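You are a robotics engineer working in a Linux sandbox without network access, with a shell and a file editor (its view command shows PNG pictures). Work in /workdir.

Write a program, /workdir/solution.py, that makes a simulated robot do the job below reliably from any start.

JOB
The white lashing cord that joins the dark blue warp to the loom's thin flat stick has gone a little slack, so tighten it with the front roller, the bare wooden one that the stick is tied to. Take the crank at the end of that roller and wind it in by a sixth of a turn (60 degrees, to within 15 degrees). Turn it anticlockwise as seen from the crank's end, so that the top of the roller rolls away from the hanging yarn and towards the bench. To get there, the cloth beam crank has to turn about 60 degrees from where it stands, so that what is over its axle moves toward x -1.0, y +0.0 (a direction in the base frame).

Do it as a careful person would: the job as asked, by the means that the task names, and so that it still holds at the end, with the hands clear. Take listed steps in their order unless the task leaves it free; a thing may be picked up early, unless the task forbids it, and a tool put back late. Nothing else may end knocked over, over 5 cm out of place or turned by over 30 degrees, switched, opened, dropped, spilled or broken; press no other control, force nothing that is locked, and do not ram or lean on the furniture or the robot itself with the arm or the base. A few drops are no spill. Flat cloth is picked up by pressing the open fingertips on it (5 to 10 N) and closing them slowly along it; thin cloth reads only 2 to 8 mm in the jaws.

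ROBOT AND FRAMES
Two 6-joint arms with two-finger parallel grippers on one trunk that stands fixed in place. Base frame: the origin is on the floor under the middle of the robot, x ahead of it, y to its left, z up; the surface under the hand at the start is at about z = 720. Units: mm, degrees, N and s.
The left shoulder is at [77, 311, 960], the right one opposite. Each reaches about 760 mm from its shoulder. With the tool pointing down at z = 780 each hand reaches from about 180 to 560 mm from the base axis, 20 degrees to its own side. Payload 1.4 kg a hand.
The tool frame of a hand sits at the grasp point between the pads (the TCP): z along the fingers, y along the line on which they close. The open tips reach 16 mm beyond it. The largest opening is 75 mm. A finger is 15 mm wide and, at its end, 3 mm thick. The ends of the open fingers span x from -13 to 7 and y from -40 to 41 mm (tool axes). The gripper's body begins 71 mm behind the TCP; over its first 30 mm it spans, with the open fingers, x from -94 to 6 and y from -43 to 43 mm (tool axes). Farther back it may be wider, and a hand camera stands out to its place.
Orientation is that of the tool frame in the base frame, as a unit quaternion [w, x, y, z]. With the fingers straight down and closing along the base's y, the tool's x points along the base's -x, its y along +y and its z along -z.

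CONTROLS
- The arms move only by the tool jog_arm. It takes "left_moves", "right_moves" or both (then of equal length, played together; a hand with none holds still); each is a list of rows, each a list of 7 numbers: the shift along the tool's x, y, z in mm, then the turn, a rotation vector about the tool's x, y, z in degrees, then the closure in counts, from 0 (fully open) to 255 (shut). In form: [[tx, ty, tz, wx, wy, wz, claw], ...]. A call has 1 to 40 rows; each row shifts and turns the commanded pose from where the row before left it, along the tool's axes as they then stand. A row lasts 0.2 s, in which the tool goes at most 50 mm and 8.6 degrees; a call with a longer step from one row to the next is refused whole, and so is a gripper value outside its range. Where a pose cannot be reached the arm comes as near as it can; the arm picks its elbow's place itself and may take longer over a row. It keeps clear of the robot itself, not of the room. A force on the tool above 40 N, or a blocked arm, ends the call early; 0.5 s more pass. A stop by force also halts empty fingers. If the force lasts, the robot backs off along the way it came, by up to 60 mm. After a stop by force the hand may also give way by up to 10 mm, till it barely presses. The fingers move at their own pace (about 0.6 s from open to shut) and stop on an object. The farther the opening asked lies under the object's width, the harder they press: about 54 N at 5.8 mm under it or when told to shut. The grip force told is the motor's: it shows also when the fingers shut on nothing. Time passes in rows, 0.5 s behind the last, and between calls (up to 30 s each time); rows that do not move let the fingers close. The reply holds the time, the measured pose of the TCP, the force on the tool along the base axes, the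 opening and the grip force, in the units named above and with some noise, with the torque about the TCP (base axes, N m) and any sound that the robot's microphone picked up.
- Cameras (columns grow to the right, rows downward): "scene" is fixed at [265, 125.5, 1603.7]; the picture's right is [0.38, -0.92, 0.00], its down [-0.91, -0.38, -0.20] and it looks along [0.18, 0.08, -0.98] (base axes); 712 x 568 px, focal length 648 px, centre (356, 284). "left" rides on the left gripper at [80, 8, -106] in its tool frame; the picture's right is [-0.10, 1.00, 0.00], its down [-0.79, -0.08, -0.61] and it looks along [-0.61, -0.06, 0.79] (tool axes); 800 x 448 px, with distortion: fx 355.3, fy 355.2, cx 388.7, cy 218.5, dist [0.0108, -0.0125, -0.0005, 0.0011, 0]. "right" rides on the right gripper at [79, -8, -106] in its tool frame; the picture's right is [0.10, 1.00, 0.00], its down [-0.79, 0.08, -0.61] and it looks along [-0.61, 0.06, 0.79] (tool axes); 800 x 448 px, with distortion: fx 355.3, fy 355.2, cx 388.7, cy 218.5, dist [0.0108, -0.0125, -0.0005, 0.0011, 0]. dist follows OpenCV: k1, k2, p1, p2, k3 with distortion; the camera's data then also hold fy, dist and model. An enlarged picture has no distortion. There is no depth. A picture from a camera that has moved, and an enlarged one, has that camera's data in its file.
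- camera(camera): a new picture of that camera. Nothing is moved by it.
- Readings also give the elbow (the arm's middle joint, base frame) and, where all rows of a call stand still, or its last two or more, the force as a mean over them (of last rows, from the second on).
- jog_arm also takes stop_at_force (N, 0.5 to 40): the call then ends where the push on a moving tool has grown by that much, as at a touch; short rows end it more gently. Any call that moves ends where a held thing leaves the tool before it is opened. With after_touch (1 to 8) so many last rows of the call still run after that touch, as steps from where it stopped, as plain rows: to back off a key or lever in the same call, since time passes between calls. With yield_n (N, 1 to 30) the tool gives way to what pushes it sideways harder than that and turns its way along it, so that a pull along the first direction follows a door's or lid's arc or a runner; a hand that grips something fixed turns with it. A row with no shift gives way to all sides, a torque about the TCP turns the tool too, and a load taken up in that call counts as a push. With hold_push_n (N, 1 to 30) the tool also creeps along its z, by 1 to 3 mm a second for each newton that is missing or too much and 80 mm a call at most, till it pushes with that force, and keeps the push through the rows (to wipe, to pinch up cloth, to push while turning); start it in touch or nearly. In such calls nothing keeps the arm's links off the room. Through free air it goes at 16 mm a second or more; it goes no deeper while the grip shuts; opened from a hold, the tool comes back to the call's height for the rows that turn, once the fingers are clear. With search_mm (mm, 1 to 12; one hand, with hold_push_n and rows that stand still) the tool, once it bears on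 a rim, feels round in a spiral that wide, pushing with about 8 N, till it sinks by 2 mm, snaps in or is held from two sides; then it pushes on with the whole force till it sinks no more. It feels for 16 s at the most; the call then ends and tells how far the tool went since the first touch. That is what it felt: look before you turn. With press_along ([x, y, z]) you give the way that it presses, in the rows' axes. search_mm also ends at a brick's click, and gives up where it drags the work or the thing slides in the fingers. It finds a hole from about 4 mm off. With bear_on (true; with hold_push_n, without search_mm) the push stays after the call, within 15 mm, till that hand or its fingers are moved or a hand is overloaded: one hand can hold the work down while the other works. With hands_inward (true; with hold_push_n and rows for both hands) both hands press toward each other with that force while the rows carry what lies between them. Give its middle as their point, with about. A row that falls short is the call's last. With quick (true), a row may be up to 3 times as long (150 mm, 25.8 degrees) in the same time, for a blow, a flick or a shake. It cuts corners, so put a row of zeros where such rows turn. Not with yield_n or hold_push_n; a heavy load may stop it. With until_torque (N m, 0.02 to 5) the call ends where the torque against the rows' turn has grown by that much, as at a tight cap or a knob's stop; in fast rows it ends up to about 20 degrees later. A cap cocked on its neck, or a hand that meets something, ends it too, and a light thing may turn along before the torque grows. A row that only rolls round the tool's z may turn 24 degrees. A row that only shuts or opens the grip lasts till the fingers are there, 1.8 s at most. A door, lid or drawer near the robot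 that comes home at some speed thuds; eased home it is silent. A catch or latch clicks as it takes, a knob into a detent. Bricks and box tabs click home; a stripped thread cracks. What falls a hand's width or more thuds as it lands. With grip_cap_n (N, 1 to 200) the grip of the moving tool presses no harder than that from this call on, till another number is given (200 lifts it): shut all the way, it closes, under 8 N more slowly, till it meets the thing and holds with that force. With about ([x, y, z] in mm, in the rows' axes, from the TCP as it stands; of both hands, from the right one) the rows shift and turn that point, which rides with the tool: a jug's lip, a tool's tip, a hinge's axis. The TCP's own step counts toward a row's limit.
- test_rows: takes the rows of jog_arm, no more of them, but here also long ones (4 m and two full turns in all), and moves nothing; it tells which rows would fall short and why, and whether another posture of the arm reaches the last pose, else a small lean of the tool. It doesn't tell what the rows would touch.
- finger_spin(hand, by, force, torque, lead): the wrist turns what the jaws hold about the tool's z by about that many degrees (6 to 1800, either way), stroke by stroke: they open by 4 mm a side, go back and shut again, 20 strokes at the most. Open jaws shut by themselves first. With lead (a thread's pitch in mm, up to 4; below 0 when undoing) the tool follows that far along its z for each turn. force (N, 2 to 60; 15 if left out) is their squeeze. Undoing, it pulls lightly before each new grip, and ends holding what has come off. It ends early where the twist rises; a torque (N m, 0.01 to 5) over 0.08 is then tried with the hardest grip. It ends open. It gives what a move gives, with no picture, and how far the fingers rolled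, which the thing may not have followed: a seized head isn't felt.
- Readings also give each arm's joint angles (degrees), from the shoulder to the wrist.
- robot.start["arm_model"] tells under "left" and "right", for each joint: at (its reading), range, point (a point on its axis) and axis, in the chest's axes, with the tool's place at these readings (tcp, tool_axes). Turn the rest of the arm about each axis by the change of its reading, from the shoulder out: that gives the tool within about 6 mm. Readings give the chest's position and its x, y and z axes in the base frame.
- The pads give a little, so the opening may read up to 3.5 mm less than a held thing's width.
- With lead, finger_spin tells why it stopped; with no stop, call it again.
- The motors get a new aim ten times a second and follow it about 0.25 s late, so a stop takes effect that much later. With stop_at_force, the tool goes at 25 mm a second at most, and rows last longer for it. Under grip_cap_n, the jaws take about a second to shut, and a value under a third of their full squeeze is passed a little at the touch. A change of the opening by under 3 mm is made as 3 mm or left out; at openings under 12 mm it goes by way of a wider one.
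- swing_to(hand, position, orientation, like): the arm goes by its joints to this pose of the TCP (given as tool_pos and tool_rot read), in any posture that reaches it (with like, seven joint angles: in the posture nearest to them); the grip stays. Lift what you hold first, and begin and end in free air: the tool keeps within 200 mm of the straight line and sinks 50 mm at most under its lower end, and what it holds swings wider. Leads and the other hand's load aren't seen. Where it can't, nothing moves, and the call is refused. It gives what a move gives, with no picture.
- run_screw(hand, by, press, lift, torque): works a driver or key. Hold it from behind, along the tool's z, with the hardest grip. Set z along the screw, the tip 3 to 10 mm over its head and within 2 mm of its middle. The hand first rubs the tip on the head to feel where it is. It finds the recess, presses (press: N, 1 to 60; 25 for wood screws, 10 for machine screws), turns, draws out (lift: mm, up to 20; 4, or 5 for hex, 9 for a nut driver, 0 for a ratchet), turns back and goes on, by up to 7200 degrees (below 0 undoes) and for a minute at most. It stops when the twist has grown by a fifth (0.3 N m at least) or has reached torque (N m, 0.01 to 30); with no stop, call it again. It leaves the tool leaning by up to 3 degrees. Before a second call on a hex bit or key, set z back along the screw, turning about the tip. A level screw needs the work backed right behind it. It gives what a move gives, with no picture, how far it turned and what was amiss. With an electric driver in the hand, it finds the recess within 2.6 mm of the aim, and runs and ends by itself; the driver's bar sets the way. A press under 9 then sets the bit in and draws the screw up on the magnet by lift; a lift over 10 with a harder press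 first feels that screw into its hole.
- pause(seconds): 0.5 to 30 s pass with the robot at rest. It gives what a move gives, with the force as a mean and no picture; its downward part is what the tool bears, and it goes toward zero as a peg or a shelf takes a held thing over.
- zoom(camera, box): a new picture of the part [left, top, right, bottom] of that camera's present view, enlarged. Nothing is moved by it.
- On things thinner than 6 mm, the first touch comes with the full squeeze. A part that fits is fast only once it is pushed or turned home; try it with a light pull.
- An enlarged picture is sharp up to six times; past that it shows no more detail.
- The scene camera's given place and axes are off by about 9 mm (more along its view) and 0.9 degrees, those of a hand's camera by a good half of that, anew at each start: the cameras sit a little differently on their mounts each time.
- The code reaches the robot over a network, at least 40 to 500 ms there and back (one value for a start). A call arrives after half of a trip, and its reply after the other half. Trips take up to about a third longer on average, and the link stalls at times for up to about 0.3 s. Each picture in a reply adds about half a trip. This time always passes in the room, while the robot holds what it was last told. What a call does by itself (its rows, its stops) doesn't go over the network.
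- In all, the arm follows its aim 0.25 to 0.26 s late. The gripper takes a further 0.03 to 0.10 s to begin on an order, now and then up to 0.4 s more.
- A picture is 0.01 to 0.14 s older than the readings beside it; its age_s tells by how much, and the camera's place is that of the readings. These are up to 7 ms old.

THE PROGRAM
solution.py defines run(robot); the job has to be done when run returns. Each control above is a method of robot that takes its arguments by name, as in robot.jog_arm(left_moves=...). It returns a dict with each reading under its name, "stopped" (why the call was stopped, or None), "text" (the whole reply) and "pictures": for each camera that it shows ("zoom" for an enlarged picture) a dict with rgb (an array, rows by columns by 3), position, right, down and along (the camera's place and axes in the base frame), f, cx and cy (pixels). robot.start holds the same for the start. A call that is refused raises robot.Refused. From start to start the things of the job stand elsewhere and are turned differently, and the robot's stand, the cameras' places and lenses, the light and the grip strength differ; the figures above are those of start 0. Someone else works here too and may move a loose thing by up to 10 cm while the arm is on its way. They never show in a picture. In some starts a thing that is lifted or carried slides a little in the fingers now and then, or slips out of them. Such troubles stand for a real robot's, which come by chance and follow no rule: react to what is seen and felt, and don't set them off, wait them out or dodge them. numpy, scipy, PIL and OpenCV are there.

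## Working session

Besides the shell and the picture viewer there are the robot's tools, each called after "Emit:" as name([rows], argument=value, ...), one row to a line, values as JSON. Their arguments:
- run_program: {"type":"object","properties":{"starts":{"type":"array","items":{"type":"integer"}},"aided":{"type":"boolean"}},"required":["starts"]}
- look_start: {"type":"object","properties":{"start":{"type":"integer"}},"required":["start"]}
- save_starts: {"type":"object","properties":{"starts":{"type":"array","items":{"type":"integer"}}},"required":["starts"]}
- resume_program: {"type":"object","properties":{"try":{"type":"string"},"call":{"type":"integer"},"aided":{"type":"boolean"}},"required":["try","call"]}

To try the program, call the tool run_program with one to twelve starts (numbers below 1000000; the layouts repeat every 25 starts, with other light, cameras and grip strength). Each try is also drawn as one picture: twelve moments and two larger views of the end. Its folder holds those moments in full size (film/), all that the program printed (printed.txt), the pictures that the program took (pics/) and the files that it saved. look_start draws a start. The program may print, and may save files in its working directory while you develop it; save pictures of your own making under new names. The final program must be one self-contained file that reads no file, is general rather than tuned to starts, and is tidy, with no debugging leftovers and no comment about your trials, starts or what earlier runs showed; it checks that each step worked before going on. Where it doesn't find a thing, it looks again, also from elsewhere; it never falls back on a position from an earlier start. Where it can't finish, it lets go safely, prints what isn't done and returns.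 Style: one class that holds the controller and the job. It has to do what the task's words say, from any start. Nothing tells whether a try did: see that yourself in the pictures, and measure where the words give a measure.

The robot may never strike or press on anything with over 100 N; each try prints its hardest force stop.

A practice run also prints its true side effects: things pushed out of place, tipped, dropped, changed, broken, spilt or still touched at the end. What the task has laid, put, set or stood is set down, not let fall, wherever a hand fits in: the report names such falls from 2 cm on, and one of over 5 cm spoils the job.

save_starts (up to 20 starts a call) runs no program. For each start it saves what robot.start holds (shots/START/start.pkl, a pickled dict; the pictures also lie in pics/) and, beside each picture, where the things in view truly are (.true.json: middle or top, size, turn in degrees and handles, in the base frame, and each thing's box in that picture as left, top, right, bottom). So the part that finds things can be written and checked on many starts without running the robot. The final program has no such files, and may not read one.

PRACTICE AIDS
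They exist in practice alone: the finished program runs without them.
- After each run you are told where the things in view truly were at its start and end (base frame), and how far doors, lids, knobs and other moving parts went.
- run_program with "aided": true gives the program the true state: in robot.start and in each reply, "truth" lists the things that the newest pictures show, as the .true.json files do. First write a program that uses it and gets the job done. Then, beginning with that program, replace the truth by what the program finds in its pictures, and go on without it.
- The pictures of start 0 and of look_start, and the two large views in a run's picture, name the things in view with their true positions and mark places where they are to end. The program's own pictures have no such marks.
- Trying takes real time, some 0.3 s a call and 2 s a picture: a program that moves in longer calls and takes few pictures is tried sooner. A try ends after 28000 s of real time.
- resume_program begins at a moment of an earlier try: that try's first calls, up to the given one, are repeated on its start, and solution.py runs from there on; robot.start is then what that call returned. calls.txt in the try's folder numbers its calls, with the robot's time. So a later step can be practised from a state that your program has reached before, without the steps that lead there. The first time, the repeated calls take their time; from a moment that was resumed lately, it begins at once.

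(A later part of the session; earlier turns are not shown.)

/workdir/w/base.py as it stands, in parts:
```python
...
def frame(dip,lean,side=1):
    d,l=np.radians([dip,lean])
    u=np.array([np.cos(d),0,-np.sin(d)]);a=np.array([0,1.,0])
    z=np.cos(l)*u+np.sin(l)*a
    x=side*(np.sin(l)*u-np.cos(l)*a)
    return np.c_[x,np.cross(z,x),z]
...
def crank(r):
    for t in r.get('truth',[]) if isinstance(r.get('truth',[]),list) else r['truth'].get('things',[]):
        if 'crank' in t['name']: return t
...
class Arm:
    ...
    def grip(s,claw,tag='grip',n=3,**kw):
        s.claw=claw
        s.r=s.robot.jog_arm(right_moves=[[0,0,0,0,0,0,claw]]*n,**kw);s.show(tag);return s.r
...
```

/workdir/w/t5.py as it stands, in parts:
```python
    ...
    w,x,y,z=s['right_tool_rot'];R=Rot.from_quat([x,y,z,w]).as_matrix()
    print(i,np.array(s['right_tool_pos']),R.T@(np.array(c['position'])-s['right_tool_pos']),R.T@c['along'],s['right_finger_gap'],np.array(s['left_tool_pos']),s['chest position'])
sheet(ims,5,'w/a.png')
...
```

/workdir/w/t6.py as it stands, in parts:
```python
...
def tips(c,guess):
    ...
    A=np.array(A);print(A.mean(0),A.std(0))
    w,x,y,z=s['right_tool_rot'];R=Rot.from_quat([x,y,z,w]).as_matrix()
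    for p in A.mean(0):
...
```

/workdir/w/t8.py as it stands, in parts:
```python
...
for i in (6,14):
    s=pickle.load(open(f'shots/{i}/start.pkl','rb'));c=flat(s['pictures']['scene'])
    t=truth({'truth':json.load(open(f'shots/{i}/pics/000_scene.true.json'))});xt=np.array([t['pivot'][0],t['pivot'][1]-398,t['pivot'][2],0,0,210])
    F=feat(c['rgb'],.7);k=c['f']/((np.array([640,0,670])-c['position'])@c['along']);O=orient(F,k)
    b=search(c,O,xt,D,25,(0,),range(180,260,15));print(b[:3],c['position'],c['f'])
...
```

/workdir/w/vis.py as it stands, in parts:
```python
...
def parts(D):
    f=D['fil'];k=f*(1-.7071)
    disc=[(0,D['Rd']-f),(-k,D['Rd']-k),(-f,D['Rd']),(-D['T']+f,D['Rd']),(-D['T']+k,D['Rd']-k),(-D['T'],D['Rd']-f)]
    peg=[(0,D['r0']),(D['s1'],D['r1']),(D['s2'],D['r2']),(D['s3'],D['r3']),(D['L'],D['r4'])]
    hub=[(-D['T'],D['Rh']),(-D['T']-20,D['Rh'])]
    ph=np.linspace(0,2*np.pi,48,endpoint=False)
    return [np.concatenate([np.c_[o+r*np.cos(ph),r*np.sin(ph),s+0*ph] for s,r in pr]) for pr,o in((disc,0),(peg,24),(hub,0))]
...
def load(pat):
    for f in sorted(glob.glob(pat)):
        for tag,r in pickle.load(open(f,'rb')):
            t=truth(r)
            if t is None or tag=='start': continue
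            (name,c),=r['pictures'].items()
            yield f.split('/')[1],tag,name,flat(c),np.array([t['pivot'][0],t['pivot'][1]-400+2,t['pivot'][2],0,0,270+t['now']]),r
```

```bash
cd /workdir && cat > w/sol.py <<'E'
"""Winds the loom's front roller in by a sixth of a turn at its crank.

The crank is found by fitting its outline to pictures. The right hand takes
its peg and leads it round the axle while the hand camera measures the angle.

A crank pose is [x, y, z, tilt, yaw, angle]: the middle of the disc's outer
face, the axle's lean about the base's x and z, and the peg's bearing from +x
toward +z, which grows as the roller is wound in. Units are mm and degrees.
"""
import itertools

import cv2
import numpy as np
from scipy.spatial.transform import Rotation

# The turn. The aim lies just past 60 degrees, so that the pawl has dropped in.
AIM_TURN = 64.0
AIM_SLACK = 1.5
GOOD_TURN = (54.0, 75.0)

# The crank: disc, peg and hub as (distance out from the disc's face, radius).
DISC = [(0, 30.9), (-0.9, 33), (-3, 33.9), (-11, 33.9), (-13.1, 33), (-14, 30.9)]
PEG = [(0, 3.3), (12.6, 7.85), (30.6, 9.3), (40.7, 7.2), (42, 5.85)]
HUB = [(-14, 11.8), (-34, 11.8)]
THROW = 24.0
PEG_BELLY, PEG_RADIUS = PEG[2]
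CRANK_AXES = np.array([[1.0, 0, 0], [0, 0, -1], [0, 1, 0]])

# The zone ahead of the robot that is searched, and hand places that overlook it.
ZONE = list(itertools.product((540, 640, 740), (-250, -150, -50, 50, 150), (670,)))
LOOKOUTS = [(440, 20, 900), (440, -130, 920), (500, 60, 860), (380, -280, 950)]

# The open fingers: their tips in tool axes, and their outlines in pixels from the tips.
FINGERTIPS = np.array([(5.9, -39.4, 16), (5.1, 39.3, 16)])
FINGER_OUTLINES = [
    [(-60, 59), (-34, 38.5), (-2.3, 0.6), (4, 0.6), (5.3, 26), (0.8, 65)],
    [(-11.5, 65), (-11, 22), (-3.6, 0.4), (2, 0.2), (29.3, 36), (52, 58)],
]

# The grip. The fingers dip below level as steeply as the reach allows, which
# keeps the wrist off the bench, and lean a little toward the loom.
OPEN, SHUT = 0, 255
GRIP_FORCE = 20
HELD_GAP = (12.0, 22.0)
DIPS = range(48, 31, -2)
LEAN = 8.0
PEG_AHEAD = 2.0
STANDOFF = 45.0

# Places from which the hand looks at the peg: (back along the fingers, to the left, up).
VIEWPOINTS = [(115, 35, 60), (115, 5, 45), (150, 65, 80)]


class CrankWinder:
    """The controller of the right arm and the job that it does."""

    def __init__(self, robot):
        self.robot = robot
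        self.note(robot.start)
        self.claw = OPEN
        self.dip = DIPS[0]
        self.camera_shift = np.zeros(3)
        self.crank = None
        self.start_angle = None
        self.at_crank = False
        self.parts = [self.revolve(DISC, 0), self.revolve(PEG, THROW), self.revolve(HUB, 0)]
        self.model = np.concatenate(self.parts)

    # ---- The crank's shape

    @staticmethod
    def revolve(profile, offset):
        """Points on a turned part whose axis lies `offset` from the axle."""
        a = np.linspace(0, 2 * np.pi, 48, endpoint=False)
        return np.concatenate([np.c_[offset + r * np.cos(a), r * np.sin(a), np.full(48, out)]
                               for out, r in profile])

    @staticmethod
    def place(pose, points):
        """Takes points from the crank's axes to the base frame."""
        lean = Rotation.from_rotvec([pose[3], 0, pose[4]], degrees=True).as_matrix()
        turn = Rotation.from_rotvec([0, 0, pose[5]], degrees=True).as_matrix()
        return pose[:3] + np.asarray(points) @ (lean @ CRANK_AXES @ turn).T

    def peg(self, turn=0.0):
        """The middle of the peg's belly, after a further turn of the crank."""
        return self.place(self.crank + [0, 0, 0, 0, 0, turn], [THROW, 0, PEG_BELLY])

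    @staticmethod
    def project(view, points):
        ray = points - view["position"]
        across = np.stack([ray @ view["right"], ray @ view["down"]], -1)
        return [view["cx"], view["cy"]] + view["f"] * across / (ray @ view["along"])[..., None]

    @staticmethod
    def scale(view, pose):
        """Pixels to the millimetre at the crank."""
        return view["f"] / ((pose[:3] - view["position"]) @ view["along"])

    def outline(self, view, pose, spacing):
        """Model points on the crank's silhouette, their normals in the picture and their parts."""
        scale = self.scale(view, pose)
        hulls = []
        for part in self.parts:
            pixels = self.project(view, self.place(pose, part)).astype(np.float32)
            order = cv2.convexHull(pixels, returnPoints=False)[:, 0]
            sides = np.roll(pixels[order], -1, 0) - pixels[order]
            lengths = np.linalg.norm(sides, axis=1) + 1e-9
            hulls.append((part[order], pixels[order], sides[:, ::-1] * [1, -1] / lengths[:, None], lengths))
        pieces = []
        for index, (corners, _, normals, lengths) in enumerate(hulls):
            marks = np.r_[0, np.cumsum(lengths)]
            way = np.arange(0, marks[-1], spacing * scale)
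            side = np.minimum(np.searchsorted(marks, way, "right") - 1, len(lengths) - 1)
            first, second = corners[side], np.roll(corners, -1, 0)[side]
            points = first + (second - first) * ((way - marks[side]) / lengths[side])[:, None]
            pixels = self.project(view, self.place(pose, points))
            keep = first[:, 2] != second[:, 2] if index == 2 else np.ones(len(way), bool)
            for _, others, outward, _ in hulls[:index] + hulls[index + 1:]:
                keep &= (pixels @ outward.T - (others * outward).sum(1)).max(1) > scale
            pieces.append((points[keep], normals[side][keep], np.full(keep.sum(), index)))
        return [np.concatenate(column) for column in zip(*pieces)]

    # ---- Pictures

    def prepare(self, picture, camera):
        """A picture without distortion, with its colours as ratios that bear a change of light."""
        view = {key: np.array(picture[key], float)
                for key in ("position", "right", "down", "along", "f", "cx", "cy")}
        rgb = picture["rgb"]
        if np.any(picture.get("dist")):
            ideal = np.array([[view["f"], 0, view["cx"]], [0, view["f"], view["cy"]], [0, 0, 1]])
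            lens = ideal.copy()
            lens[1, 1] = picture["fy"]
            rgb = cv2.undistort(rgb, lens, np.array(picture["dist"], float), None, ideal)
        if camera == "right":
            view["position"] += self.rot @ self.camera_shift
        view["rgb"] = cv2.GaussianBlur(rgb.astype(np.float32), (0, 0), 1.0)
        red, green, blue = cv2.split(np.log(view["rgb"] + 30))
        view["tone"] = np.dstack([1.5 * (red - green), green - blue, 0.4 * (red + green + blue) / 3])
        return view

    def picture(self, camera):
        return self.prepare(self.note(self.robot.camera(camera=camera))["pictures"][camera], camera)

    def closeup(self, camera, view, pose):
        """An enlarged picture round the crank, or None if that lies outside the view."""
        size = np.array(view["rgb"].shape[1::-1])
        middle = self.project(view, pose[:3])
        if np.any(middle < 0) or np.any(middle > size):
            return None
        half = np.minimum(80 * self.scale(view, pose) / size[1], 0.5) * size
        middle = np.clip(middle, half, size - half)
        box = [int(edge) for edge in np.r_[middle - half, middle + half]]
        return self.prepare(self.note(self.robot.zoom(camera=camera, box=box))["pictures"]["zoom"], camera)

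    @staticmethod
    def edge_field(view, scale):
        """The direction of the edge at each pixel, as a doubled angle so that its sign drops out."""
        tone = cv2.GaussianBlur(view["tone"], (0, 0), max(0.3, 0.6 * scale))
        gx, gy = (cv2.Sobel(tone, -1, *order) * float(scale) / 8 for order in ((1, 0), (0, 1)))
        xx, yy, xy = (gx * gx).sum(2), (gy * gy).sum(2), (gx * gy).sum(2)
        field = np.dstack([xx - yy, 2 * xy]) / (xx + yy + 0.03 ** 2)[..., None]
        return cv2.GaussianBlur(field.astype(np.float32), (0, 0), 1.2 * scale)

    def match(self, view, guesses, reach):
        """Slides each guess across the picture by up to `reach`; gives the poses, best first."""
        field = self.edge_field(view, np.median([self.scale(view, guess) for guess in guesses]))
        found = []
        for guess in guesses:
            scale = self.scale(view, guess)
            points, normals, part = self.outline(view, guess, 2.5)
            pixels = np.rint(self.project(view, self.place(guess, points))).astype(int)
            corner, size, margin = pixels.min(0), np.ptp(pixels, axis=0) + 1, int(reach * scale)
            weight = np.where(part == 1, 1.5, 1.0)
            doubled = np.c_[normals[:, 0] ** 2 - normals[:, 1] ** 2, 2 * normals.prod(1)]
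            template = np.zeros((size[1], size[0], 2), np.float32)
            np.add.at(template, tuple((pixels - corner).T[::-1]), doubled * (weight / weight.sum())[:, None])
            window = cv2.warpAffine(field, np.c_[np.eye(2), margin - corner],
                                    tuple(int(n) for n in size + 2 * margin), flags=cv2.INTER_NEAREST)
            _, score, _, (u, v) = cv2.minMaxLoc(cv2.matchTemplate(window, template, cv2.TM_CCORR))
            shift = ((u - margin) * view["right"] + (v - margin) * view["down"]) / scale
            found.append((score, guess + np.r_[shift, 0, 0, 0]))
        return [pose for _, pose in sorted(found, key=lambda item: -item[0])]

    @staticmethod
    def nearest_edges(view, pixels, normals, span):
        """How far along each normal the best edge within `span` pixels lies, and its strength."""
        way = np.arange(-np.ceil(span) - 1, np.ceil(span) + 1.01, 0.5)
        profile = 0
        for aside in (-1.5, 0, 1.5):
            start = pixels + aside * normals[:, ::-1] * [1, -1]
            at = (start[:, None] + way[None, :, None] * normals[:, None]).astype(np.float32)
            profile += cv2.remap(view["tone"], at, None, cv2.INTER_LINEAR, borderMode=cv2.BORDER_REPLICATE) / 3
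        slope = np.linalg.norm(profile[:, 2:] - profile[:, :-2], axis=2)
        left, middle, right = slope[:, :-2], slope[:, 1:-1], slope[:, 2:]
        peaks, way = middle * (middle >= left) * (middle >= right), way[2:-2]
        best = np.arange(len(pixels)), (peaks * np.exp(-0.5 * (1.5 * way / span) ** 2)).argmax(1)
        bend = np.minimum(left[best] - 2 * middle[best] + right[best], -1e-6)
        return way[best[1]] + 0.25 * np.clip((left[best] - right[best]) / bend, -1, 1), peaks[best]

    def refine(self, view, pose):
        """Pulls the outline onto the edges; gives the pose and the shares of disc and peg that fit."""
        size = np.array(view["rgb"].shape[1::-1])
        upright = np.array([0, 0, 0, 1, 1, 0]) / 5.0 ** 2
        damping = np.diag(upright + [1e-3, 1e-3, 1e-3, 0, 0, 2e-3])
        for span in (6, 4, 3, 2, 1.5, 1.2, 1.2):
            scale = self.scale(view, pose)
            points, normals, part = self.outline(view, pose, 1.5)
            pixels = self.project(view, self.place(pose, points))
            offset, strength = self.nearest_edges(view, pixels, normals, max(span * scale, 2))
            strength = strength * ((pixels > 2) & (pixels < size - 3)).all(1)
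            edges = pixels + offset[:, None] * normals
            for _ in range(4):
                miss, *nudged = [((edges - self.project(view, self.place(pose + step, points))) * normals).sum(1) / scale
                                 for step in np.r_[np.zeros((1, 6)), 0.01 * np.eye(6)]]
                slopes = (miss - np.array(nudged)) / 0.01
                weighted = 4 * slopes * np.minimum(strength / 0.04, 1) / (1 + (4 * miss / span) ** 2) ** 2
                pose = pose + np.linalg.solve(weighted @ slopes.T + damping, weighted @ miss - upright * pose)
        fits = (abs(miss) < 0.6) & (strength > 0.015)
        return pose, [fits[part == index].sum() / max((part == index).sum(), 12) for index in (0, 1)]

    def fit(self, view, guess, reach, turns):
        """The crank's pose in a picture, within about `reach` of a guess; None if nothing fits."""
        ray = guess[:3] - view["position"]
        ray /= np.linalg.norm(ray)
        depths = np.linspace(-reach, reach, 7 if reach > 20 else 3)
        for leans in ([(0, 0)], [(5, 0), (-5, 0), (0, 5), (0, -5)]):
            guesses = [guess + np.r_[depth * ray, lean, turn]
                       for depth, lean, turn in itertools.product(depths, leans, turns)]
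            fits = [self.refine(view, pose) for pose in self.match(view, guesses, reach)[:6]]
            pose, (disc, peg) = max(fits, key=lambda item: sum(item[1]))
            if disc > 0.75 and peg > 0.65 and np.all(abs(pose[3:5]) < 12):
                return pose
        return None

    def calibrate(self, view):
        """Finds from the open fingertips how far the hand camera sits from its given place."""
        shade = np.log(view["rgb"].mean(2) + 15)
        slope = np.dstack([cv2.Sobel(shade, -1, 1, 0), cv2.Sobel(shade, -1, 0, 1)]) / 8
        slope /= np.linalg.norm(slope, axis=2, keepdims=True) + 0.08
        planes, misses = [], []
        for tip, corners in zip(self.pos + FINGERTIPS @ self.rot.T, np.array(FINGER_OUTLINES)):
            points, normals = [], []
            for a, b in zip(corners, corners[1:]):
                length = np.linalg.norm(b - a)
                for share in np.arange(0.75, length, 1.5) / length:
                    points.append(a + share * (b - a))
                    normals.append((b - a)[::-1] * [1, -1] / length)
            weight = 1 / (1 + np.array(points)[:, 1] / 20)
            pixel = self.project(view, tip)
            for way in (np.arange(-40, 41), np.arange(-6, 7) / 5):
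                tries = pixel + list(itertools.product(way, way))
                at = (tries[:, None] + points).astype(np.float32)
                scores = (cv2.remap(slope, at, None, cv2.INTER_LINEAR) * normals).sum(2) @ weight / weight.sum()
                pixel = tries[scores.argmax()]
            if scores.max() < 0.4:
                return False
            for axis, slant in zip(("right", "down"), (pixel - [view["cx"], view["cy"]]) / view["f"]):
                planes.append(view[axis] - slant * view["along"])
                misses.append(planes[-1] @ (tip - view["position"]))
        shift = self.camera_shift + self.rot.T @ np.linalg.lstsq(planes, misses, rcond=None)[0]
        if np.linalg.norm(shift) > 20:
            return False
        self.camera_shift = shift
        return True

    # ---- The arm

    def note(self, reply):
        w, x, y, z = reply["right_tool_rot"]
        self.pos = np.array(reply["right_tool_pos"], float)
        self.rot = Rotation.from_quat([x, y, z, w]).as_matrix()
        self.gap = reply["right_finger_gap"]
        return reply

    @staticmethod
    def attitude(dip):
        """Tool axes with the fingers ahead and down, closing across the peg, the camera over the loom."""
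        dip, lean = np.radians([dip, LEAN])
        ahead, left = np.array([np.cos(dip), 0, -np.sin(dip)]), np.array([0, 1.0, 0])
        z = np.cos(lean) * ahead + np.sin(lean) * left
        x = np.cos(lean) * left - np.sin(lean) * ahead
        return np.c_[x, np.cross(z, x), z]

    def rows(self, shift, rot, step):
        """Rows that shift the tool in a straight line and turn it from its reading to `rot`."""
        turn = Rotation.from_matrix(self.rot.T @ rot).as_rotvec(degrees=True)
        count = int(np.ceil(max(np.linalg.norm(shift) / step, np.linalg.norm(turn) / 6, 1)))
        local = self.rot.T @ shift / count
        return [np.r_[Rotation.from_rotvec(-turn * row / count, degrees=True).apply(local),
                      turn / count, self.claw].tolist() for row in range(count)]

    def jog(self, rows, **options):
        """Plays rows; tells whether they ran to their end."""
        for first in range(0, len(rows), 40):
            if self.note(self.robot.jog_arm(right_moves=rows[first:first + 40], **options))["stopped"]:
                return False
        return True

    def nudge(self, shift):
        return self.jog(self.rows(shift, self.rot, 3))

    def move(self, goal, step=20, tolerance=8, tries=2):
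        """Moves till the reading is at the goal, which the soft joints fall short of at first."""
        for _ in range(tries):
            if not self.jog(self.rows(goal - self.pos, self.attitude(self.dip), step)):
                raise RuntimeError("the arm met something on its way")
            if np.linalg.norm(goal - self.pos) < tolerance:
                return

    def set_claw(self, claw):
        self.claw = claw
        return self.jog([[0, 0, 0, 0, 0, 0, claw]] * 4, grip_cap_n=GRIP_FORCE)

    def hand_travel(self, turn, fingers):
        """The hand's shift for a turn: the peg's arc, and its roll along the pad that drives it."""
        return self.peg(turn) - self.peg() + PEG_RADIUS * np.radians(turn) * fingers

    def choose_dip(self):
        """Takes the steepest dip with which the arm reaches the end of the turn."""
        for self.dip in DIPS:
            rot = self.attitude(self.dip)
            end = self.peg() + self.hand_travel(AIM_TURN - self.turned(), rot[:, 2]) + 5 * rot[:, 2]
            if "short by" not in self.robot.test_rows(right_moves=self.rows(end - self.pos, rot, 25))["text"]:
                return
        raise RuntimeError("the crank is out of reach")

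    # ---- The job

    def turned(self):
        return self.crank[5] - self.start_angle

    def search(self, camera):
        """Looks over the whole zone with one camera; tells whether the crank was found."""
        view = self.picture(camera)
        guesses = [np.r_[spot, 0, 0, angle].astype(float) for spot in ZONE for angle in range(0, 360, 15)
                   if (spot - view["position"]) @ view["along"] > 150]
        tried = []
        for guess in self.match(view, guesses, 75) if guesses else []:
            pixel = self.project(view, guess[:3])
            if any(np.linalg.norm(pixel - other) < 20 * self.scale(view, guess) for other in tried):
                continue
            tried.append(pixel)
            closeup = self.closeup(camera, view, guess)
            self.crank = closeup and self.fit(closeup, guess, 30, (-30, -15, 0, 15, 30))
            if self.crank is not None or len(tried) == 3:
                break
        return self.crank is not None

    def find_crank(self):
        if self.search("scene"):
            return
        for lookout in LOOKOUTS:
            self.move(np.array(lookout, float))
            if self.search("scene") or self.search("right"):
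                return
        raise RuntimeError("the crank was not found")

    def watch(self, reach=10, turns=(-8, 0, 8)):
        """Measures the crank anew with the hand camera; tells whether it was seen."""
        pose = self.fit(self.picture("right"), self.crank, reach, turns)
        if pose is not None:
            self.crank = pose
        return pose is not None

    def inspect(self, reach):
        """Measures the crank from above the bench's edge, from another viewpoint if need be."""
        for back, left, up in VIEWPOINTS:
            self.move(self.peg() - back * self.attitude(self.dip)[:, 2] + [0, left, up])
            self.at_crank = False
            if self.watch(reach, range(-30, 31, 15)):
                return
        raise RuntimeError("the hand camera does not show the crank")

    def reach_for_peg(self):
        """Puts the open fingers round the peg; tells whether the picture shows it between the pads."""
        self.choose_dip()
        self.at_crank = True
        self.move(self.peg() - STANDOFF * self.attitude(self.dip)[:, 2], step=12, tolerance=5)
        if not self.watch(15):
            return False
        self.choose_dip()
        for ahead in (18, PEG_AHEAD, PEG_AHEAD, PEG_AHEAD):
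            self.move(self.peg() - ahead * self.attitude(self.dip)[:, 2], step=6, tolerance=2.5)
            if not self.watch():
                return False
            miss = abs(self.rot.T @ (self.peg() - self.pos) - [0, 0, PEG_AHEAD])
            if np.all(miss < [3, 4, 3]):
                break
        return np.all(miss < [6, 8, 6])

    def holding(self):
        return HELD_GAP[0] < self.gap < HELD_GAP[1]

    def wind(self):
        """Grips the peg and leads it round, till the turn is made or the grip is no longer good."""
        before = self.pos
        if not (self.set_claw(SHUT) and self.holding() and self.nudge(self.pos - before)):
            return
        lag = 0.0
        while self.turned() < AIM_TURN - AIM_SLACK and lag < 60:
            turn = np.clip(0.6 * (AIM_TURN - self.turned()), 3, 14)
            shift = self.hand_travel(turn, self.rot[:, 2])
            before, angle = self.pos, self.crank[5]
            if not (self.nudge(shift) and self.holding()):
                return
            self.crank[5] += turn * (self.pos - before) @ shift / (shift @ shift)
            self.watch()
            lag += turn - (self.crank[5] - angle)
            if not -25 < self.rot[:, 2] @ (self.peg() - self.pos) < 10:
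                return

    def let_go(self):
        """Opens the hand and draws it back along the fingers, keeping the peg midway between them."""
        self.set_claw(OPEN)
        if not self.at_crank:
            return
        fingers, across = self.rot[:, 2], self.rot[:, 1]
        goal = self.peg() - STANDOFF * fingers
        # The shoulder's friction would let the hand sink as it starts back.
        self.nudge(np.array([5.0, 2.0, 14.0]))
        for _ in range(10):
            way = goal - self.pos
            back = -way @ fingers
            if back < 4:
                break
            self.jog(self.rows((way @ across) * across - min(back, 12) * fingers, self.rot, 5))

    def stand_clear(self):
        self.let_go()
        if self.at_crank:
            self.move(self.pos + [-20, 0, 110])
            self.at_crank = False

    def tighten(self):
        if self.gap < 74:
            self.set_claw(OPEN)
        calibrated = self.calibrate(self.picture("right"))
        self.find_crank()
        self.move(self.peg() - 160 * self.attitude(self.dip)[:, 2] + [0, 20, 70], step=25, tries=1)
        if not calibrated:
            self.calibrate(self.picture("right"))
        self.inspect(55)
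        self.start_angle = self.crank[5]
        untouched = True
        for _ in range(5):
            if self.reach_for_peg():
                if untouched:
                    self.start_angle, untouched = self.crank[5], False
                self.wind()
            self.let_go()
            self.inspect(20)
            if self.turned() > GOOD_TURN[0]:
                break
        if not GOOD_TURN[0] < self.turned() < GOOD_TURN[1]:
            raise RuntimeError(f"the crank stands {self.turned():.0f} degrees from where it stood")

    def run(self):
        try:
            self.tighten()
            print(f"The front roller is wound in by {self.turned():.0f} degrees.")
        except (RuntimeError, self.robot.Refused) as trouble:
            print(f"The roller is not wound in by a sixth of a turn: {trouble}.")
            try:
                self.stand_clear()
            except (RuntimeError, self.robot.Refused) as trouble:
                print(f"The hand is not clear of the crank: {trouble}.")


def run(robot):
    CrankWinder(robot).run()
E
cat > w/dbg.py <<'E'


import pickle, time
np.set_printoptions(precision=1, suppress=True, linewidth=220)
class Dbg(CrankWinder):
    log = []
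    now = None
    def note(self, reply):
        t = reply.get('truth', []); t = t if isinstance(t, list) else t.get('things', [])
        for a in t:
            if 'crank' in a['name']: self.now = a['now']; self.true = np.array([a['pivot'][0], a['pivot'][1]-398, a['pivot'][2], 0, 0, 270+a['now']])
        self.reply = reply
        return super().note(reply)
    def jog(self, rows, **o):
        ok = super().jog(rows, **o); r = self.reply
        rel = self.rot.T @ (self.peg()-self.pos) if self.crank is not None else None
        print('  jog', len(rows), 't', r['time_s'], 'sum', np.array(rows)[:, :6].sum(0), 'pos', self.pos, 'dip %.1f' % np.degrees(np.arctan2(-self.rot[2, 2], self.rot[0, 2])), 'el', r['right_joint angles'][3], 'F', r['right_ft_force'], 'gap', self.gap, 'rel', rel, 'now', self.now, r['stopped'] or '', [l for l in r['text'].split('\n') if 'reach' in l or 'sound' in l] or '')
        return ok
    def refine(self, view, pose):
        r = super().refine(view, pose); self.fits.append(r); return r
    def fit(self, view, guess, reach, turns):
        self.fits = []; t = time.process_time()
        p = super().fit(view, guess, reach, turns)
        b = max(self.fits, key=lambda f: sum(f[1]))
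        print('FIT', 'ok' if p is not None else 'FAIL', b[0], np.round(np.array(b[1])*100), 'd', b[0]-guess, 'n', len(self.fits), 'err', (b[0]-self.true) if self.now is not None else '', 'rel', self.rot.T @ (self.place(b[0], [THROW, 0, PEG_BELLY])-self.pos), 'cpu %.1f' % (time.process_time()-t))
        self.log.append(dict(view={k: v for k, v in view.items() if k not in ('rgb', 'tone')}, pic=self.pic, guess=guess.copy(), reach=reach, turns=list(turns), best=b, ok=p is not None, now=self.now, claw=self.claw, pos=self.pos, rot=self.rot))
        return p
    def prepare(self, picture, camera):
        self.pic = (picture, camera); return super().prepare(picture, camera)
    def calibrate(self, view):
        r = super().calibrate(view); print('calibrate', r, self.camera_shift); return r
    def choose_dip(self):
        super().choose_dip(); print('dip', self.dip)
    def wind(self):
        print('WIND'); super().wind(); print('WOUND', self.turned(), self.now)
    def let_go(self):
        print('LETGO'); super().let_go()
def run(robot):
    w = Dbg(robot)
    try: w.run()
    finally: pickle.dump(dict(log=w.log, shift=w.camera_shift), open('log.pkl', 'wb'))
E
cat > w/t10.py <<'E'
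import sys;sys.path.insert(0,'w')
import sol,pickle,json,time,numpy as np,cv2
np.set_printoptions(precision=1,suppress=True,linewidth=200)
class Fake:
    def __init__(s,i): s.start=pickle.load(open(f'shots/{i}/start.pkl','rb'));s.n=0
    def camera(s,camera): return s.start
    def zoom(s,camera,box):
        s.n+=1;c=s.start['pictures'][camera];H,W=c['rgb'].shape[:2];k=W/(box[2]-box[0])
        im=cv2.warpAffine(c['rgb'],np.float32([[k,0,-k*box[0]],[0,k,-k*box[1]]]),(W,H),flags=cv2.INTER_CUBIC)
        z={a:c[a] for a in('position','right','down','along')};z.update(rgb=im,f=c['f']*k,cx=(c['cx']-box[0])*k,cy=(c['cy']-box[1])*k)
        return dict(s.start,pictures={'zoom':z})
for i in range(25):
    r=Fake(i);w=sol.CrankWinder(r);t0=time.time()
    t=[a for a in json.load(open(f'shots/{i}/pics/000_scene.true.json'))['things'] if 'crank' in a['name']][0];xt=np.array([t['pivot'][0],t['pivot'][1]-398,t['pivot'][2],0,0,210])
    c=w.calibrate(w.picture('right'));ok=w.search('scene')
    print(i,c,w.camera_shift,ok,r.n,w.crank-xt if ok else None,round(time.time()-t0,1))
E
python3 w/t10.py
```

```text
0 True [ 0.5  0.4 -3.5] False 3 None 5.4
1 True [-3.8 -2.6 -2.8] True 1 [ -4.3  10.9 -48.4   0.7  -0.2  -6.8] 1.0
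2 True [ 4.1 -1.4 -0.1] True 1 [  5.7  17.7 -29.1   0.4  -1.7  -5.4] 1.0
3 True [ 2.5 -6.1 -4.2] True 1 [ 24.3  11.5 -35.6   0.4  -0.5 -15. ] 1.0
4 True [-2.7  2.  -3.2] True 1 [  5.6  -0.6 -40.8   1.3   1.5  -7.6] 1.1
5 True [-4.5 -0.9 -2.1] False 3 None 4.9
6 True [-4.3  1.8 10.2] True 1 [  3.3 -11.5 -22.    2.6  -1.   -0.8] 1.0
7 True [ 4.3  3.2 -5.7] False 3 None 4.9
8 True [1.2 1.2 3.6] True 1 [  8.4  -5.4 -35.9  -0.6  -0.4  -9. ] 1.0
9 True [-6.3  5.2  1.1] True 1 [13.2  6.3 -5.5 -0.3 -0.9  3.6] 1.1
10 True [ 3.3 -2.7 -2.8] False 3 None 5.3
11 True [ 6.8 -0.6 -3.7] True 1 [  6.1  16.2 -48.   -0.3  -0.3  -4.1] 1.0
12 True [-5.2  1.4 -0.7] True 1 [ 2.4 -1.8 -9.6  0.3 -0.6  0.2] 1.0
13 True [-1.9 -3.9 -3.9] False 3 None 5.2
14 True [ 1.4 -1.3  2.3] True 2 [ 10.7   0.7 -22.5   0.5  -1.4  -0.1] 3.6
15 True [-4.1 -3.7  4.3] True 1 [  9.6 -12.4  -6.6  -0.4  -0.3  -2.5] 1.0
16 True [-8.5 -1.1  5.1] True 1 [ -9.2  10.3 -46.5   0.2  -1.  -38. ] 1.1
17 True [ 5.5  1.1 -2.9] True 1 [-15.4  16.6 -10.    1.9   0.7   4. ] 1.0
18 True [ 6.8  4.9 -6.3] True 1 [ 13.5 -23.3  -9.1  -1.3  -0.9   1.9] 1.0
19 True [ 2.6 -0.6  6.3] True 1 [  4.3   9.9 -37.3   0.1  -2.  -18.9] 1.1
20 True [-1.1 -2.6 -5.6] True 1 [ 23.8  -6.1 -18.8  -0.5  -0.3  -0.4] 1.0
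21 True [ 3.9  1.5 -3.4] True 1 [ 13.8   7.9 -32.1   1.4  -0.1 -15.3] 1.0
22 True [-0.8  1.   1.5] True 1 [-12.1  -1.7  -5.8  -1.   -0.7   0.8] 1.1
23 True [3.8 0.8 2.5] True 1 [ 29.6   9.6 -10.6   0.1   0.5   6.3] 1.0
24 True [-3.3 -0.3  6.5] True 1 [ 13.4   7.5 -18.9  -1.1  -0.9 -15. ] 1.1
```

```bash
cd /workdir && cat w/sol.py w/dbg.py > solution.py && python3 -c "import solution"
```

```text
(no output)
```

Emit:
run_program(starts=[0,6], aided=true)

```text
start 0: the program crashed; ended at 0 s after 1 calls; force stops 0; side effects: none; picture: runs/008_start0/film.png
truly, at the start (base frame, mm): cloth beam crank middle [640.0, 372.0, 665.0], turned to -60.0 degrees (shut 0.0, open 360.0); threading hook middle [490.0, -339.0, 724.0], turned -78.0 degrees; apron tie middle [660.0, 477.0, 669.0]; apron tie middle [659.0, 640.0, 669.0]; cloth beam pawl middle [669.0, 41.0, 692.0], turned to 1.7 degrees (shut 0.0, open 100.0); long wound shuttle middle [415.0, -538.0, 727.0], turned -89.0 degrees
truly, at the end (base frame, mm): cloth beam crank middle [640.0, 372.0, 665.0], turned to -60.0 degrees (shut 0.0, open 360.0); threading hook middle [490.0, -339.0, 724.0], turned -78.0 degrees; apron tie middle [660.0, 477.0, 669.0]; apron tie middle [659.0, 640.0, 669.0]; cloth beam pawl middle [669.0, 41.0, 692.0], turned to 1.7 degrees (shut 0.0, open 100.0); long wound shuttle middle [415.0, -538.0, 727.0], turned -89.0 degrees
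truly, parts that move: cloth beam crank turns from 0 (shut) to 360 (open) degrees: -60 at the start, -60 to -60 on the way, -60 at the end; cloth beam pawl turns from 0 (shut) to 100 (open) degrees: 1.7 at the start, 1.7 to 1.7 on the way, 1.7 at the end
Traceback (most recent call last):
  File "solution.py", line 512, in run
    try: w.run()
         ~~~~~^^
  File "solution.py", line 461, in run
    self.tighten()
    ~~~~~~~~~~~~^^
  File "solution.py", line 439, in tighten
    calibrated = self.calibrate(self.picture("right"))
                                ~~~~~~~~~~~~^^^^^^^^^
  File "solution.py", line 144, in picture
    return self.prepare(self.note(self.robot.camera(camera=camera))["pictures"][camera], camera)
                        ~~~~~~~~~^^^^^^^^^^^^^^^^^^^^^^^^^^^^^^^^^^
  File "solution.py", line 485, in note
    return super().note(reply)
           ~~~~~~~~~~~~^^^^^^^
  File "solution.py", line 271, in note
    w, x, y, z = reply["right_tool_rot"]
                 ~~~~~^^^^^^^^^^^^^^^^^^
KeyError: 'right_tool_rot'

start 6: the program crashed; ended at 1 s after 1 calls; force stops 0; side effects: none; picture: runs/008_start6/film.png
truly, at the start (base frame, mm): cloth beam crank middle [690.0, 372.0, 665.0], turned to -60.0 degrees (shut 0.0, open 360.0); threading hook middle [540.0, -272.0, 724.0], turned -78.0 degrees; long wound shuttle middle [465.0, -471.0, 727.0], turned -89.0 degrees; weaving comb middle [546.0, -498.0, 725.0], turned -97.0 degrees; pick-up stick middle [622.0, -457.0, 722.0], turned -92.0 degrees
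truly, at the end (base frame, mm): cloth beam crank middle [690.0, 372.0, 665.0], turned to -60.0 degrees (shut 0.0, open 360.0); threading hook middle [540.0, -272.0, 724.0], turned -78.0 degrees; long wound shuttle middle [465.0, -471.0, 727.0], turned -89.0 degrees; weaving comb middle [546.0, -498.0, 725.0], turned -97.0 degrees; pick-up stick middle [622.0, -457.0, 722.0], turned -92.0 degrees
truly, parts that move: cloth beam crank turns from 0 (shut) to 360 (open) degrees: -60 at the start, -60 to -60 on the way, -60 at the end
Traceback (most recent call last):
  File "solution.py", line 512, in run
    try: w.run()
         ~~~~~^^
  File "solution.py", line 461, in run
    self.tighten()
    ~~~~~~~~~~~~^^
  File "solution.py", line 439, in tighten
    calibrated = self.calibrate(self.picture("right"))
                                ~~~~~~~~~~~~^^^^^^^^^
  File "solution.py", line 144, in picture
    return self.prepare(self.note(self.robot.camera(camera=camera))["pictures"][camera], camera)
                        ~~~~~~~~~^^^^^^^^^^^^^^^^^^^^^^^^^^^^^^^^^^
  File "solution.py", line 485, in note
    return super().note(reply)
           ~~~~~~~~~~~~^^^^^^^
  File "solution.py", line 271, in note
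    w, x, y, z = reply["right_tool_rot"]
                 ~~~~~^^^^^^^^^^^^^^^^^^
KeyError: 'right_tool_rot'
```

```bash
cd /workdir && python3 - <<'E'
s=open('w/sol.py').read()
s=s.replace('self.note(self.robot.camera(camera=camera))["pictures"]','self.robot.camera(camera=camera)["pictures"]').replace('self.note(self.robot.zoom(camera=camera, box=box))["pictures"]','self.robot.zoom(camera=camera, box=box)["pictures"]')
open('w/sol.py','w').write(s)
s=open('w/dbg.py').read()
s=s.replace('''    def note(self, reply):
        t = reply''','''    def __init__(self, robot):
        me = self
        class P:
            Refused = robot.Refused; start = robot.start
            def __getattr__(s, name):
                def call(**k):
                    r = getattr(robot, name)(**k); me.truth(r)
                    if name == 'test_rows': print('   test', {a: b for a, b in r.items() if a != 'truth'})
                    return r
                return call
        self.truth(robot.start)
        super().__init__(P())
    def truth(self, reply):
        t = reply''').replace('''        self.reply = reply
''','''    def note(self, reply):
        self.reply = reply
''')
open('w/dbg.py','w').write(s)
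E
cat w/sol.py w/dbg.py > solution.py && python3 -c "import solution"
```

```text
(no output)
```

Emit:
run_program(starts=[0,6], aided=true)

```text
start 0: the program ran to its end; ended at 51 s after 40 calls; force stops 0; side effects: none; picture: runs/009_start0/film.png
truly, at the start (base frame, mm): cloth beam crank middle [640.0, 372.0, 665.0], turned to -60.0 degrees (shut 0.0, open 360.0); threading hook middle [490.0, -339.0, 724.0], turned -78.0 degrees; apron tie middle [660.0, 477.0, 669.0]; apron tie middle [659.0, 640.0, 669.0]; cloth beam pawl middle [669.0, 41.0, 692.0], turned to 1.7 degrees (shut 0.0, open 100.0); long wound shuttle middle [415.0, -538.0, 727.0], turned -89.0 degrees
truly, at the end (base frame, mm): cloth beam crank middle [640.0, 372.0, 665.0], turned to 7.6 degrees (shut 0.0, open 360.0); cloth beam pawl middle [670.0, 41.0, 692.0], turned to 1.8 degrees (shut 0.0, open 100.0); apron tie middle [661.0, 114.0, 667.0]; apron tie middle [659.0, 282.0, 667.0]; knot tail middle [798.0, 169.0, 632.0]; knot tail middle [805.0, 191.0, 635.0]; knot tail middle [805.0, 225.0, 617.0]; apron tie middle [658.0, 470.0, 667.0]; cone of yarn middle [845.0, -298.0, 805.0], turned 70.0 degrees; apron tie middle [657.0, 632.0, 666.0]
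truly, parts that move: cloth beam crank turns from 0 (shut) to 360 (open) degrees: -60 at the start, -60.1 to 7.6 on the way, 7.6 at the end; cloth beam pawl turns from 0 (shut) to 100 (open) degrees: 1.7 at the start, -0 to 6.3 on the way, 1.8 at the end
.   0.2] n 6 err [-1.6  5.9  6.8  1.4  0.3  2.1] rel [-0.6  0.6 -7.8] cpu 0.1
  jog 2 t 34.2 sum [-0.3  2.2  3.1  0.   0.   0. ] pos [645.6 -22.6 639.8] dip 49.2 el 56.7 F [-11.4, -4.6, 6.9] gap 17.4 rel [  2.   -1.8 -11. ] now 0.8  
FIT ok [637.9   9.2 671.9   1.3   0.4 272.2] [ 97. 100.] d [-0.5  1.3  0.2 -0.1  0.1 -1.6] n 6 err [-2.1  7.2  6.9  1.3  0.4  1.4] rel [ 3.1 -0.  -9.6] cpu 0.1
  jog 1 t 35.8 sum [-0.1  1.1  1.4  0.   0.   0. ] pos [646.9 -21.8 639.4] dip 49.3 el 55.7 F [-10.7, -4.7, 7.9] gap 17.4 rel [  2.4  -0.8 -10.8] now 4.0  
FIT ok [637.4   9.2 671.3   1.4   0.4 276.1] [ 97. 100.] d [-0.5  0.  -0.7  0.   0.1  1.2] n 6 err [-2.6  7.2  6.3  1.4  0.4  1.1] rel [ 2.3 -0.3 -9.7] cpu 0.2
  jog 1 t 37.7 sum [-0.1  1.1  1.2  0.   0.   0. ] pos [649.2 -22.8 639.6] dip 49.2 el 54.8 F [-2.3, -1.0, 2.7] gap 17.4 rel [  3.5  -2.1 -10.9] now 7.5  
FIT ok [638.2   7.8 671.2   1.3   0.3 279. ] [ 99. 100.] d [ 0.8 -1.4 -0.1 -0.1 -0.1 -1.3] n 6 err [-1.8  5.8  6.2  1.3  0.3  1.5] rel [ 1.9 -0.6 -9.9] cpu 0.2
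WOUND 65.09268049818684 7.5
LETGO
  jog 4 t 40.2 sum [0 0 0 0 0 0] pos [649.6 -21.2 637.9] dip 48.7 el 54.5 F [-2.7, -1.0, 2.3] gap 74.7 rel [  0.5   0.3 -11.6] now 7.6  
  jog 5 t 42.0 sum [ 2.8 13.  -6.9  0.   0.   0. ] pos [648.7 -22.  638.1] dip 49.6 el 54.1 F [5.2, 1.9, -4.5] gap 74.7 rel [  1.2   0.7 -10.8] now 7.6  
  jog 3 t 43.4 sum [ -0.    0.7 -12.    0.    0.    0. ] pos [643.  -24.7 644.6] dip 50.1 el 58.3 F [7.9, 3.8, -4.8] gap 74.7 rel [ 2.7  0.8 -1.9] now 7.6  
  jog 3 t 44.8 sum [ -0.1   0.6 -12.    0.    0.    0. ] pos [634.3 -26.6 654.8] dip 50.1 el 64.4 F [6.1, 2.2, -4.7] gap 74.7 rel [ 2.9  1.  11.6] now 7.6  
  jog 3 t 46.2 sum [ -0.1   0.4 -12.    0.    0.    0. ] pos [626.3 -27.7 664.2] dip 50.2 el 69.3 F [7.0, 2.0, -5.1] gap 74.7 rel [ 2.4  1.1 24. ] now 7.6  
  jog 3 t 47.5 sum [ -0.1   0.2 -12.    0.    0.    0. ] pos [618.8 -29.3 674.2] dip 50.2 el 73.8 F [6.6, 3.0, -4.8] gap 74.7 rel [ 2.4  0.4 36.6] now 7.6  
  jog 2 t 48.7 sum [-0.1 -0.7 -8.4  0.   0.   0. ] pos [614.2 -29.9 680.4] dip 50.1 el 76.3 F [6.8, 2.4, -5.0] gap 74.7 rel [ 1.9 -0.  44.3] now 7.6  
  jog 7 t 50.9 sum [  41.5   36.5 -111.    -2.1    0.5    0.8] pos [568.5  -3.3 795.7] dip 47.1 el 94.9 F [3.9, 2.5, -2.4] gap 74.7 rel [-42.1 -47.1 154.8] now 7.6  
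FIT ok [646.7  12.8 670.    1.3  -0.1 280. ] [82. 82.] d [ 8.4  5.  -1.2  0.  -0.4  1. ] n 6 err [ 6.7 10.8  5.   1.3 -0.1  2.4] rel [-38.1 -41.5 162.1] cpu 0.1
The front roller is wound in by 66 degrees.

start 6: the program ran to its end; ended at 67 s after 57 calls; force stops 0; side effects: none; picture: runs/009_start6/film.png
truly, at the start (base frame, mm): cloth beam crank middle [690.0, 372.0, 665.0], turned to -60.0 degrees (shut 0.0, open 360.0); threading hook middle [540.0, -272.0, 724.0], turned -78.0 degrees; long wound shuttle middle [465.0, -471.0, 727.0], turned -89.0 degrees; weaving comb middle [546.0, -498.0, 725.0], turned -97.0 degrees; pick-up stick middle [622.0, -457.0, 722.0], turned -92.0 degrees
truly, at the end (base frame, mm): cloth beam crank middle [690.0, 372.0, 665.0], turned to 2.3 degrees (shut 0.0, open 360.0); cloth beam pawl middle [719.0, 41.0, 692.0], turned to -0.0 degrees (shut 0.0, open 100.0); apron tie middle [711.0, 114.0, 666.0]; threading hook middle [540.0, -272.0, 724.0], turned -78.0 degrees; apron tie middle [710.0, 282.0, 666.0]; knot tail middle [849.0, 170.0, 630.0]; knot tail middle [856.0, 192.0, 633.0]; cone of yarn middle [895.0, -231.0, 805.0], turned 70.0 degrees; knot tail middle [856.0, 228.0, 617.0]; pick-up stick middle [622.0, -457.0, 722.0], turned -92.0 degrees
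truly, parts that move: cloth beam crank turns from 0 (shut) to 360 (open) degrees: -60 at the start, -60 to 2.4 on the way, 2.3 at the end; cloth beam pawl turns from 0 (shut) to 100 (open) degrees: 1.7 at the start, -0 to 6.9 on the way, -0 at the end
-0.1 -0.2 -3.7] n 6 err [ 7.6  5.3 23.   2.9  0.2  4.8] rel [ 0.5 -0.2 -7.3] cpu 0.2
  jog 1 t 47.6 sum [-0.1  0.9  1.4  0.   0.   0. ] pos [706.3 -20.7 658. ] dip 39.9 el 27.6 F [-11.1, -4.9, 8.5] gap 17.6 rel [-0.1 -1.2 -8.6] now -0.1  
FIT ok [698.3   7.6 688.6   3.    0.3 274.8] [ 98. 100.] d [ 0.8  0.3  0.5  0.1  0.1 -1.2] n 6 err [ 8.3  5.6 23.6  3.   0.3  4.9] rel [ 0.1  0.2 -7.8] cpu 0.2
  jog 1 t 49.5 sum [-0.1  0.9  1.3  0.   0.   0. ] pos [708.  -21.  658.6] dip 39.6 el 25.3 F [-6.8, -3.4, 5.6] gap 17.6 rel [ 0.5 -1.3 -8.7] now 1.5  
FIT ok [699.2   8.  689.1   2.9   0.3 276.2] [99. 95.] d [ 0.9  0.4  0.5 -0.   0.  -1.6] n 6 err [ 9.2  6.  24.1  2.9  0.3  4.7] rel [ 0.8  0.1 -7.8] cpu 0.2
  jog 1 t 51.3 sum [-0.1  0.9  1.3  0.   0.   0. ] pos [710.1 -20.5 659.3] dip 39.5 el 22.0 F [-5.5, -2.9, 5.3] gap 17.6 rel [ 0.4 -1.8 -9.1] now 2.4  
FIT ok [700.5   8.  689.5   2.9   0.3 277.2] [99. 95.] d [ 1.3  0.   0.4 -0.  -0.  -2.8] n 6 err [10.5  6.  24.5  2.9  0.3  4.8] rel [ 0.3 -0.4 -8.1] cpu 0.1
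WOUND 63.312350156087746 2.4
LETGO
  jog 4 t 54.2 sum [0 0 0 0 0 0] pos [700.5 -24.8 636.2] dip 41.2 el 22.4 F [1.1, 0.5, -1.2] gap 75.1 rel [  5.5  23.1 -15.5] now 2.3  
  jog 5 t 56.2 sum [ 2.7 13.8 -5.2  0.   0.   0. ] pos [704.5 -23.  648.9] dip 41.4 el 20.6 F [-6.1, -2.3, 3.1] gap 75.1 rel [  3.   10.9 -10.4] now 2.3  
  jog 4 t 57.9 sum [ -0.   10.9 -12.    0.    0.    0. ] pos [701.2 -24.3 661.8] dip 41.7 el 33.2 F [0.9, 0.8, -1.3] gap 75.1 rel [2.9 3.4 0.6] now 2.3  
  jog 3 t 59.4 sum [  0.    3.3 -12.    0.    0.    0. ] pos [695.4 -25.2 670.7] dip 41.9 el 41.8 F [7.8, 4.4, -4.6] gap 75.1 rel [ 2.4  0.6 10.9] now 2.3  
  jog 3 t 60.8 sum [ -0.    0.4 -12.    0.    0.    0. ] pos [686.4 -26.5 679.3] dip 41.8 el 50.3 F [6.4, 2.6, -5.0] gap 75.1 rel [ 2.   0.2 23.4] now 2.3  
  jog 3 t 62.4 sum [  0.   -0.1 -12.    0.    0.    0. ] pos [677.9 -29.1 686.6] dip 42.0 el 57.0 F [9.0, 4.6, -4.7] gap 75.1 rel [ 3.2  0.5 34.9] now 2.3  
  jog 3 t 63.8 sum [  0.   -0.  -10.1   0.    0.    0. ] pos [670.9 -31.1 693.1] dip 42.1 el 61.9 F [7.0, 3.3, -3.7] gap 75.1 rel [ 3.8  0.5 44.6] now 2.3  
  jog 7 t 66.1 sum [  43.4   42.6 -104.7   -2.     0.3   -0.3] pos [617.5  -2.9 800.1] dip 39.7 el 86.2 F [6.3, 2.7, -3.0] gap 75.1 rel [-39.8 -49.8 148.9] now 2.3  
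FIT ok [694.3  17.3 684.9   3.5   0.1 276.3] [ 98. 100.] d [-6.2  9.3 -4.6  0.6 -0.3 -0.8] n 6 err [ 4.3 15.3 19.9  3.5  0.1  4. ] rel [-30.  -57.8 148.3] cpu 0.1
The front roller is wound in by 62 degrees.
```

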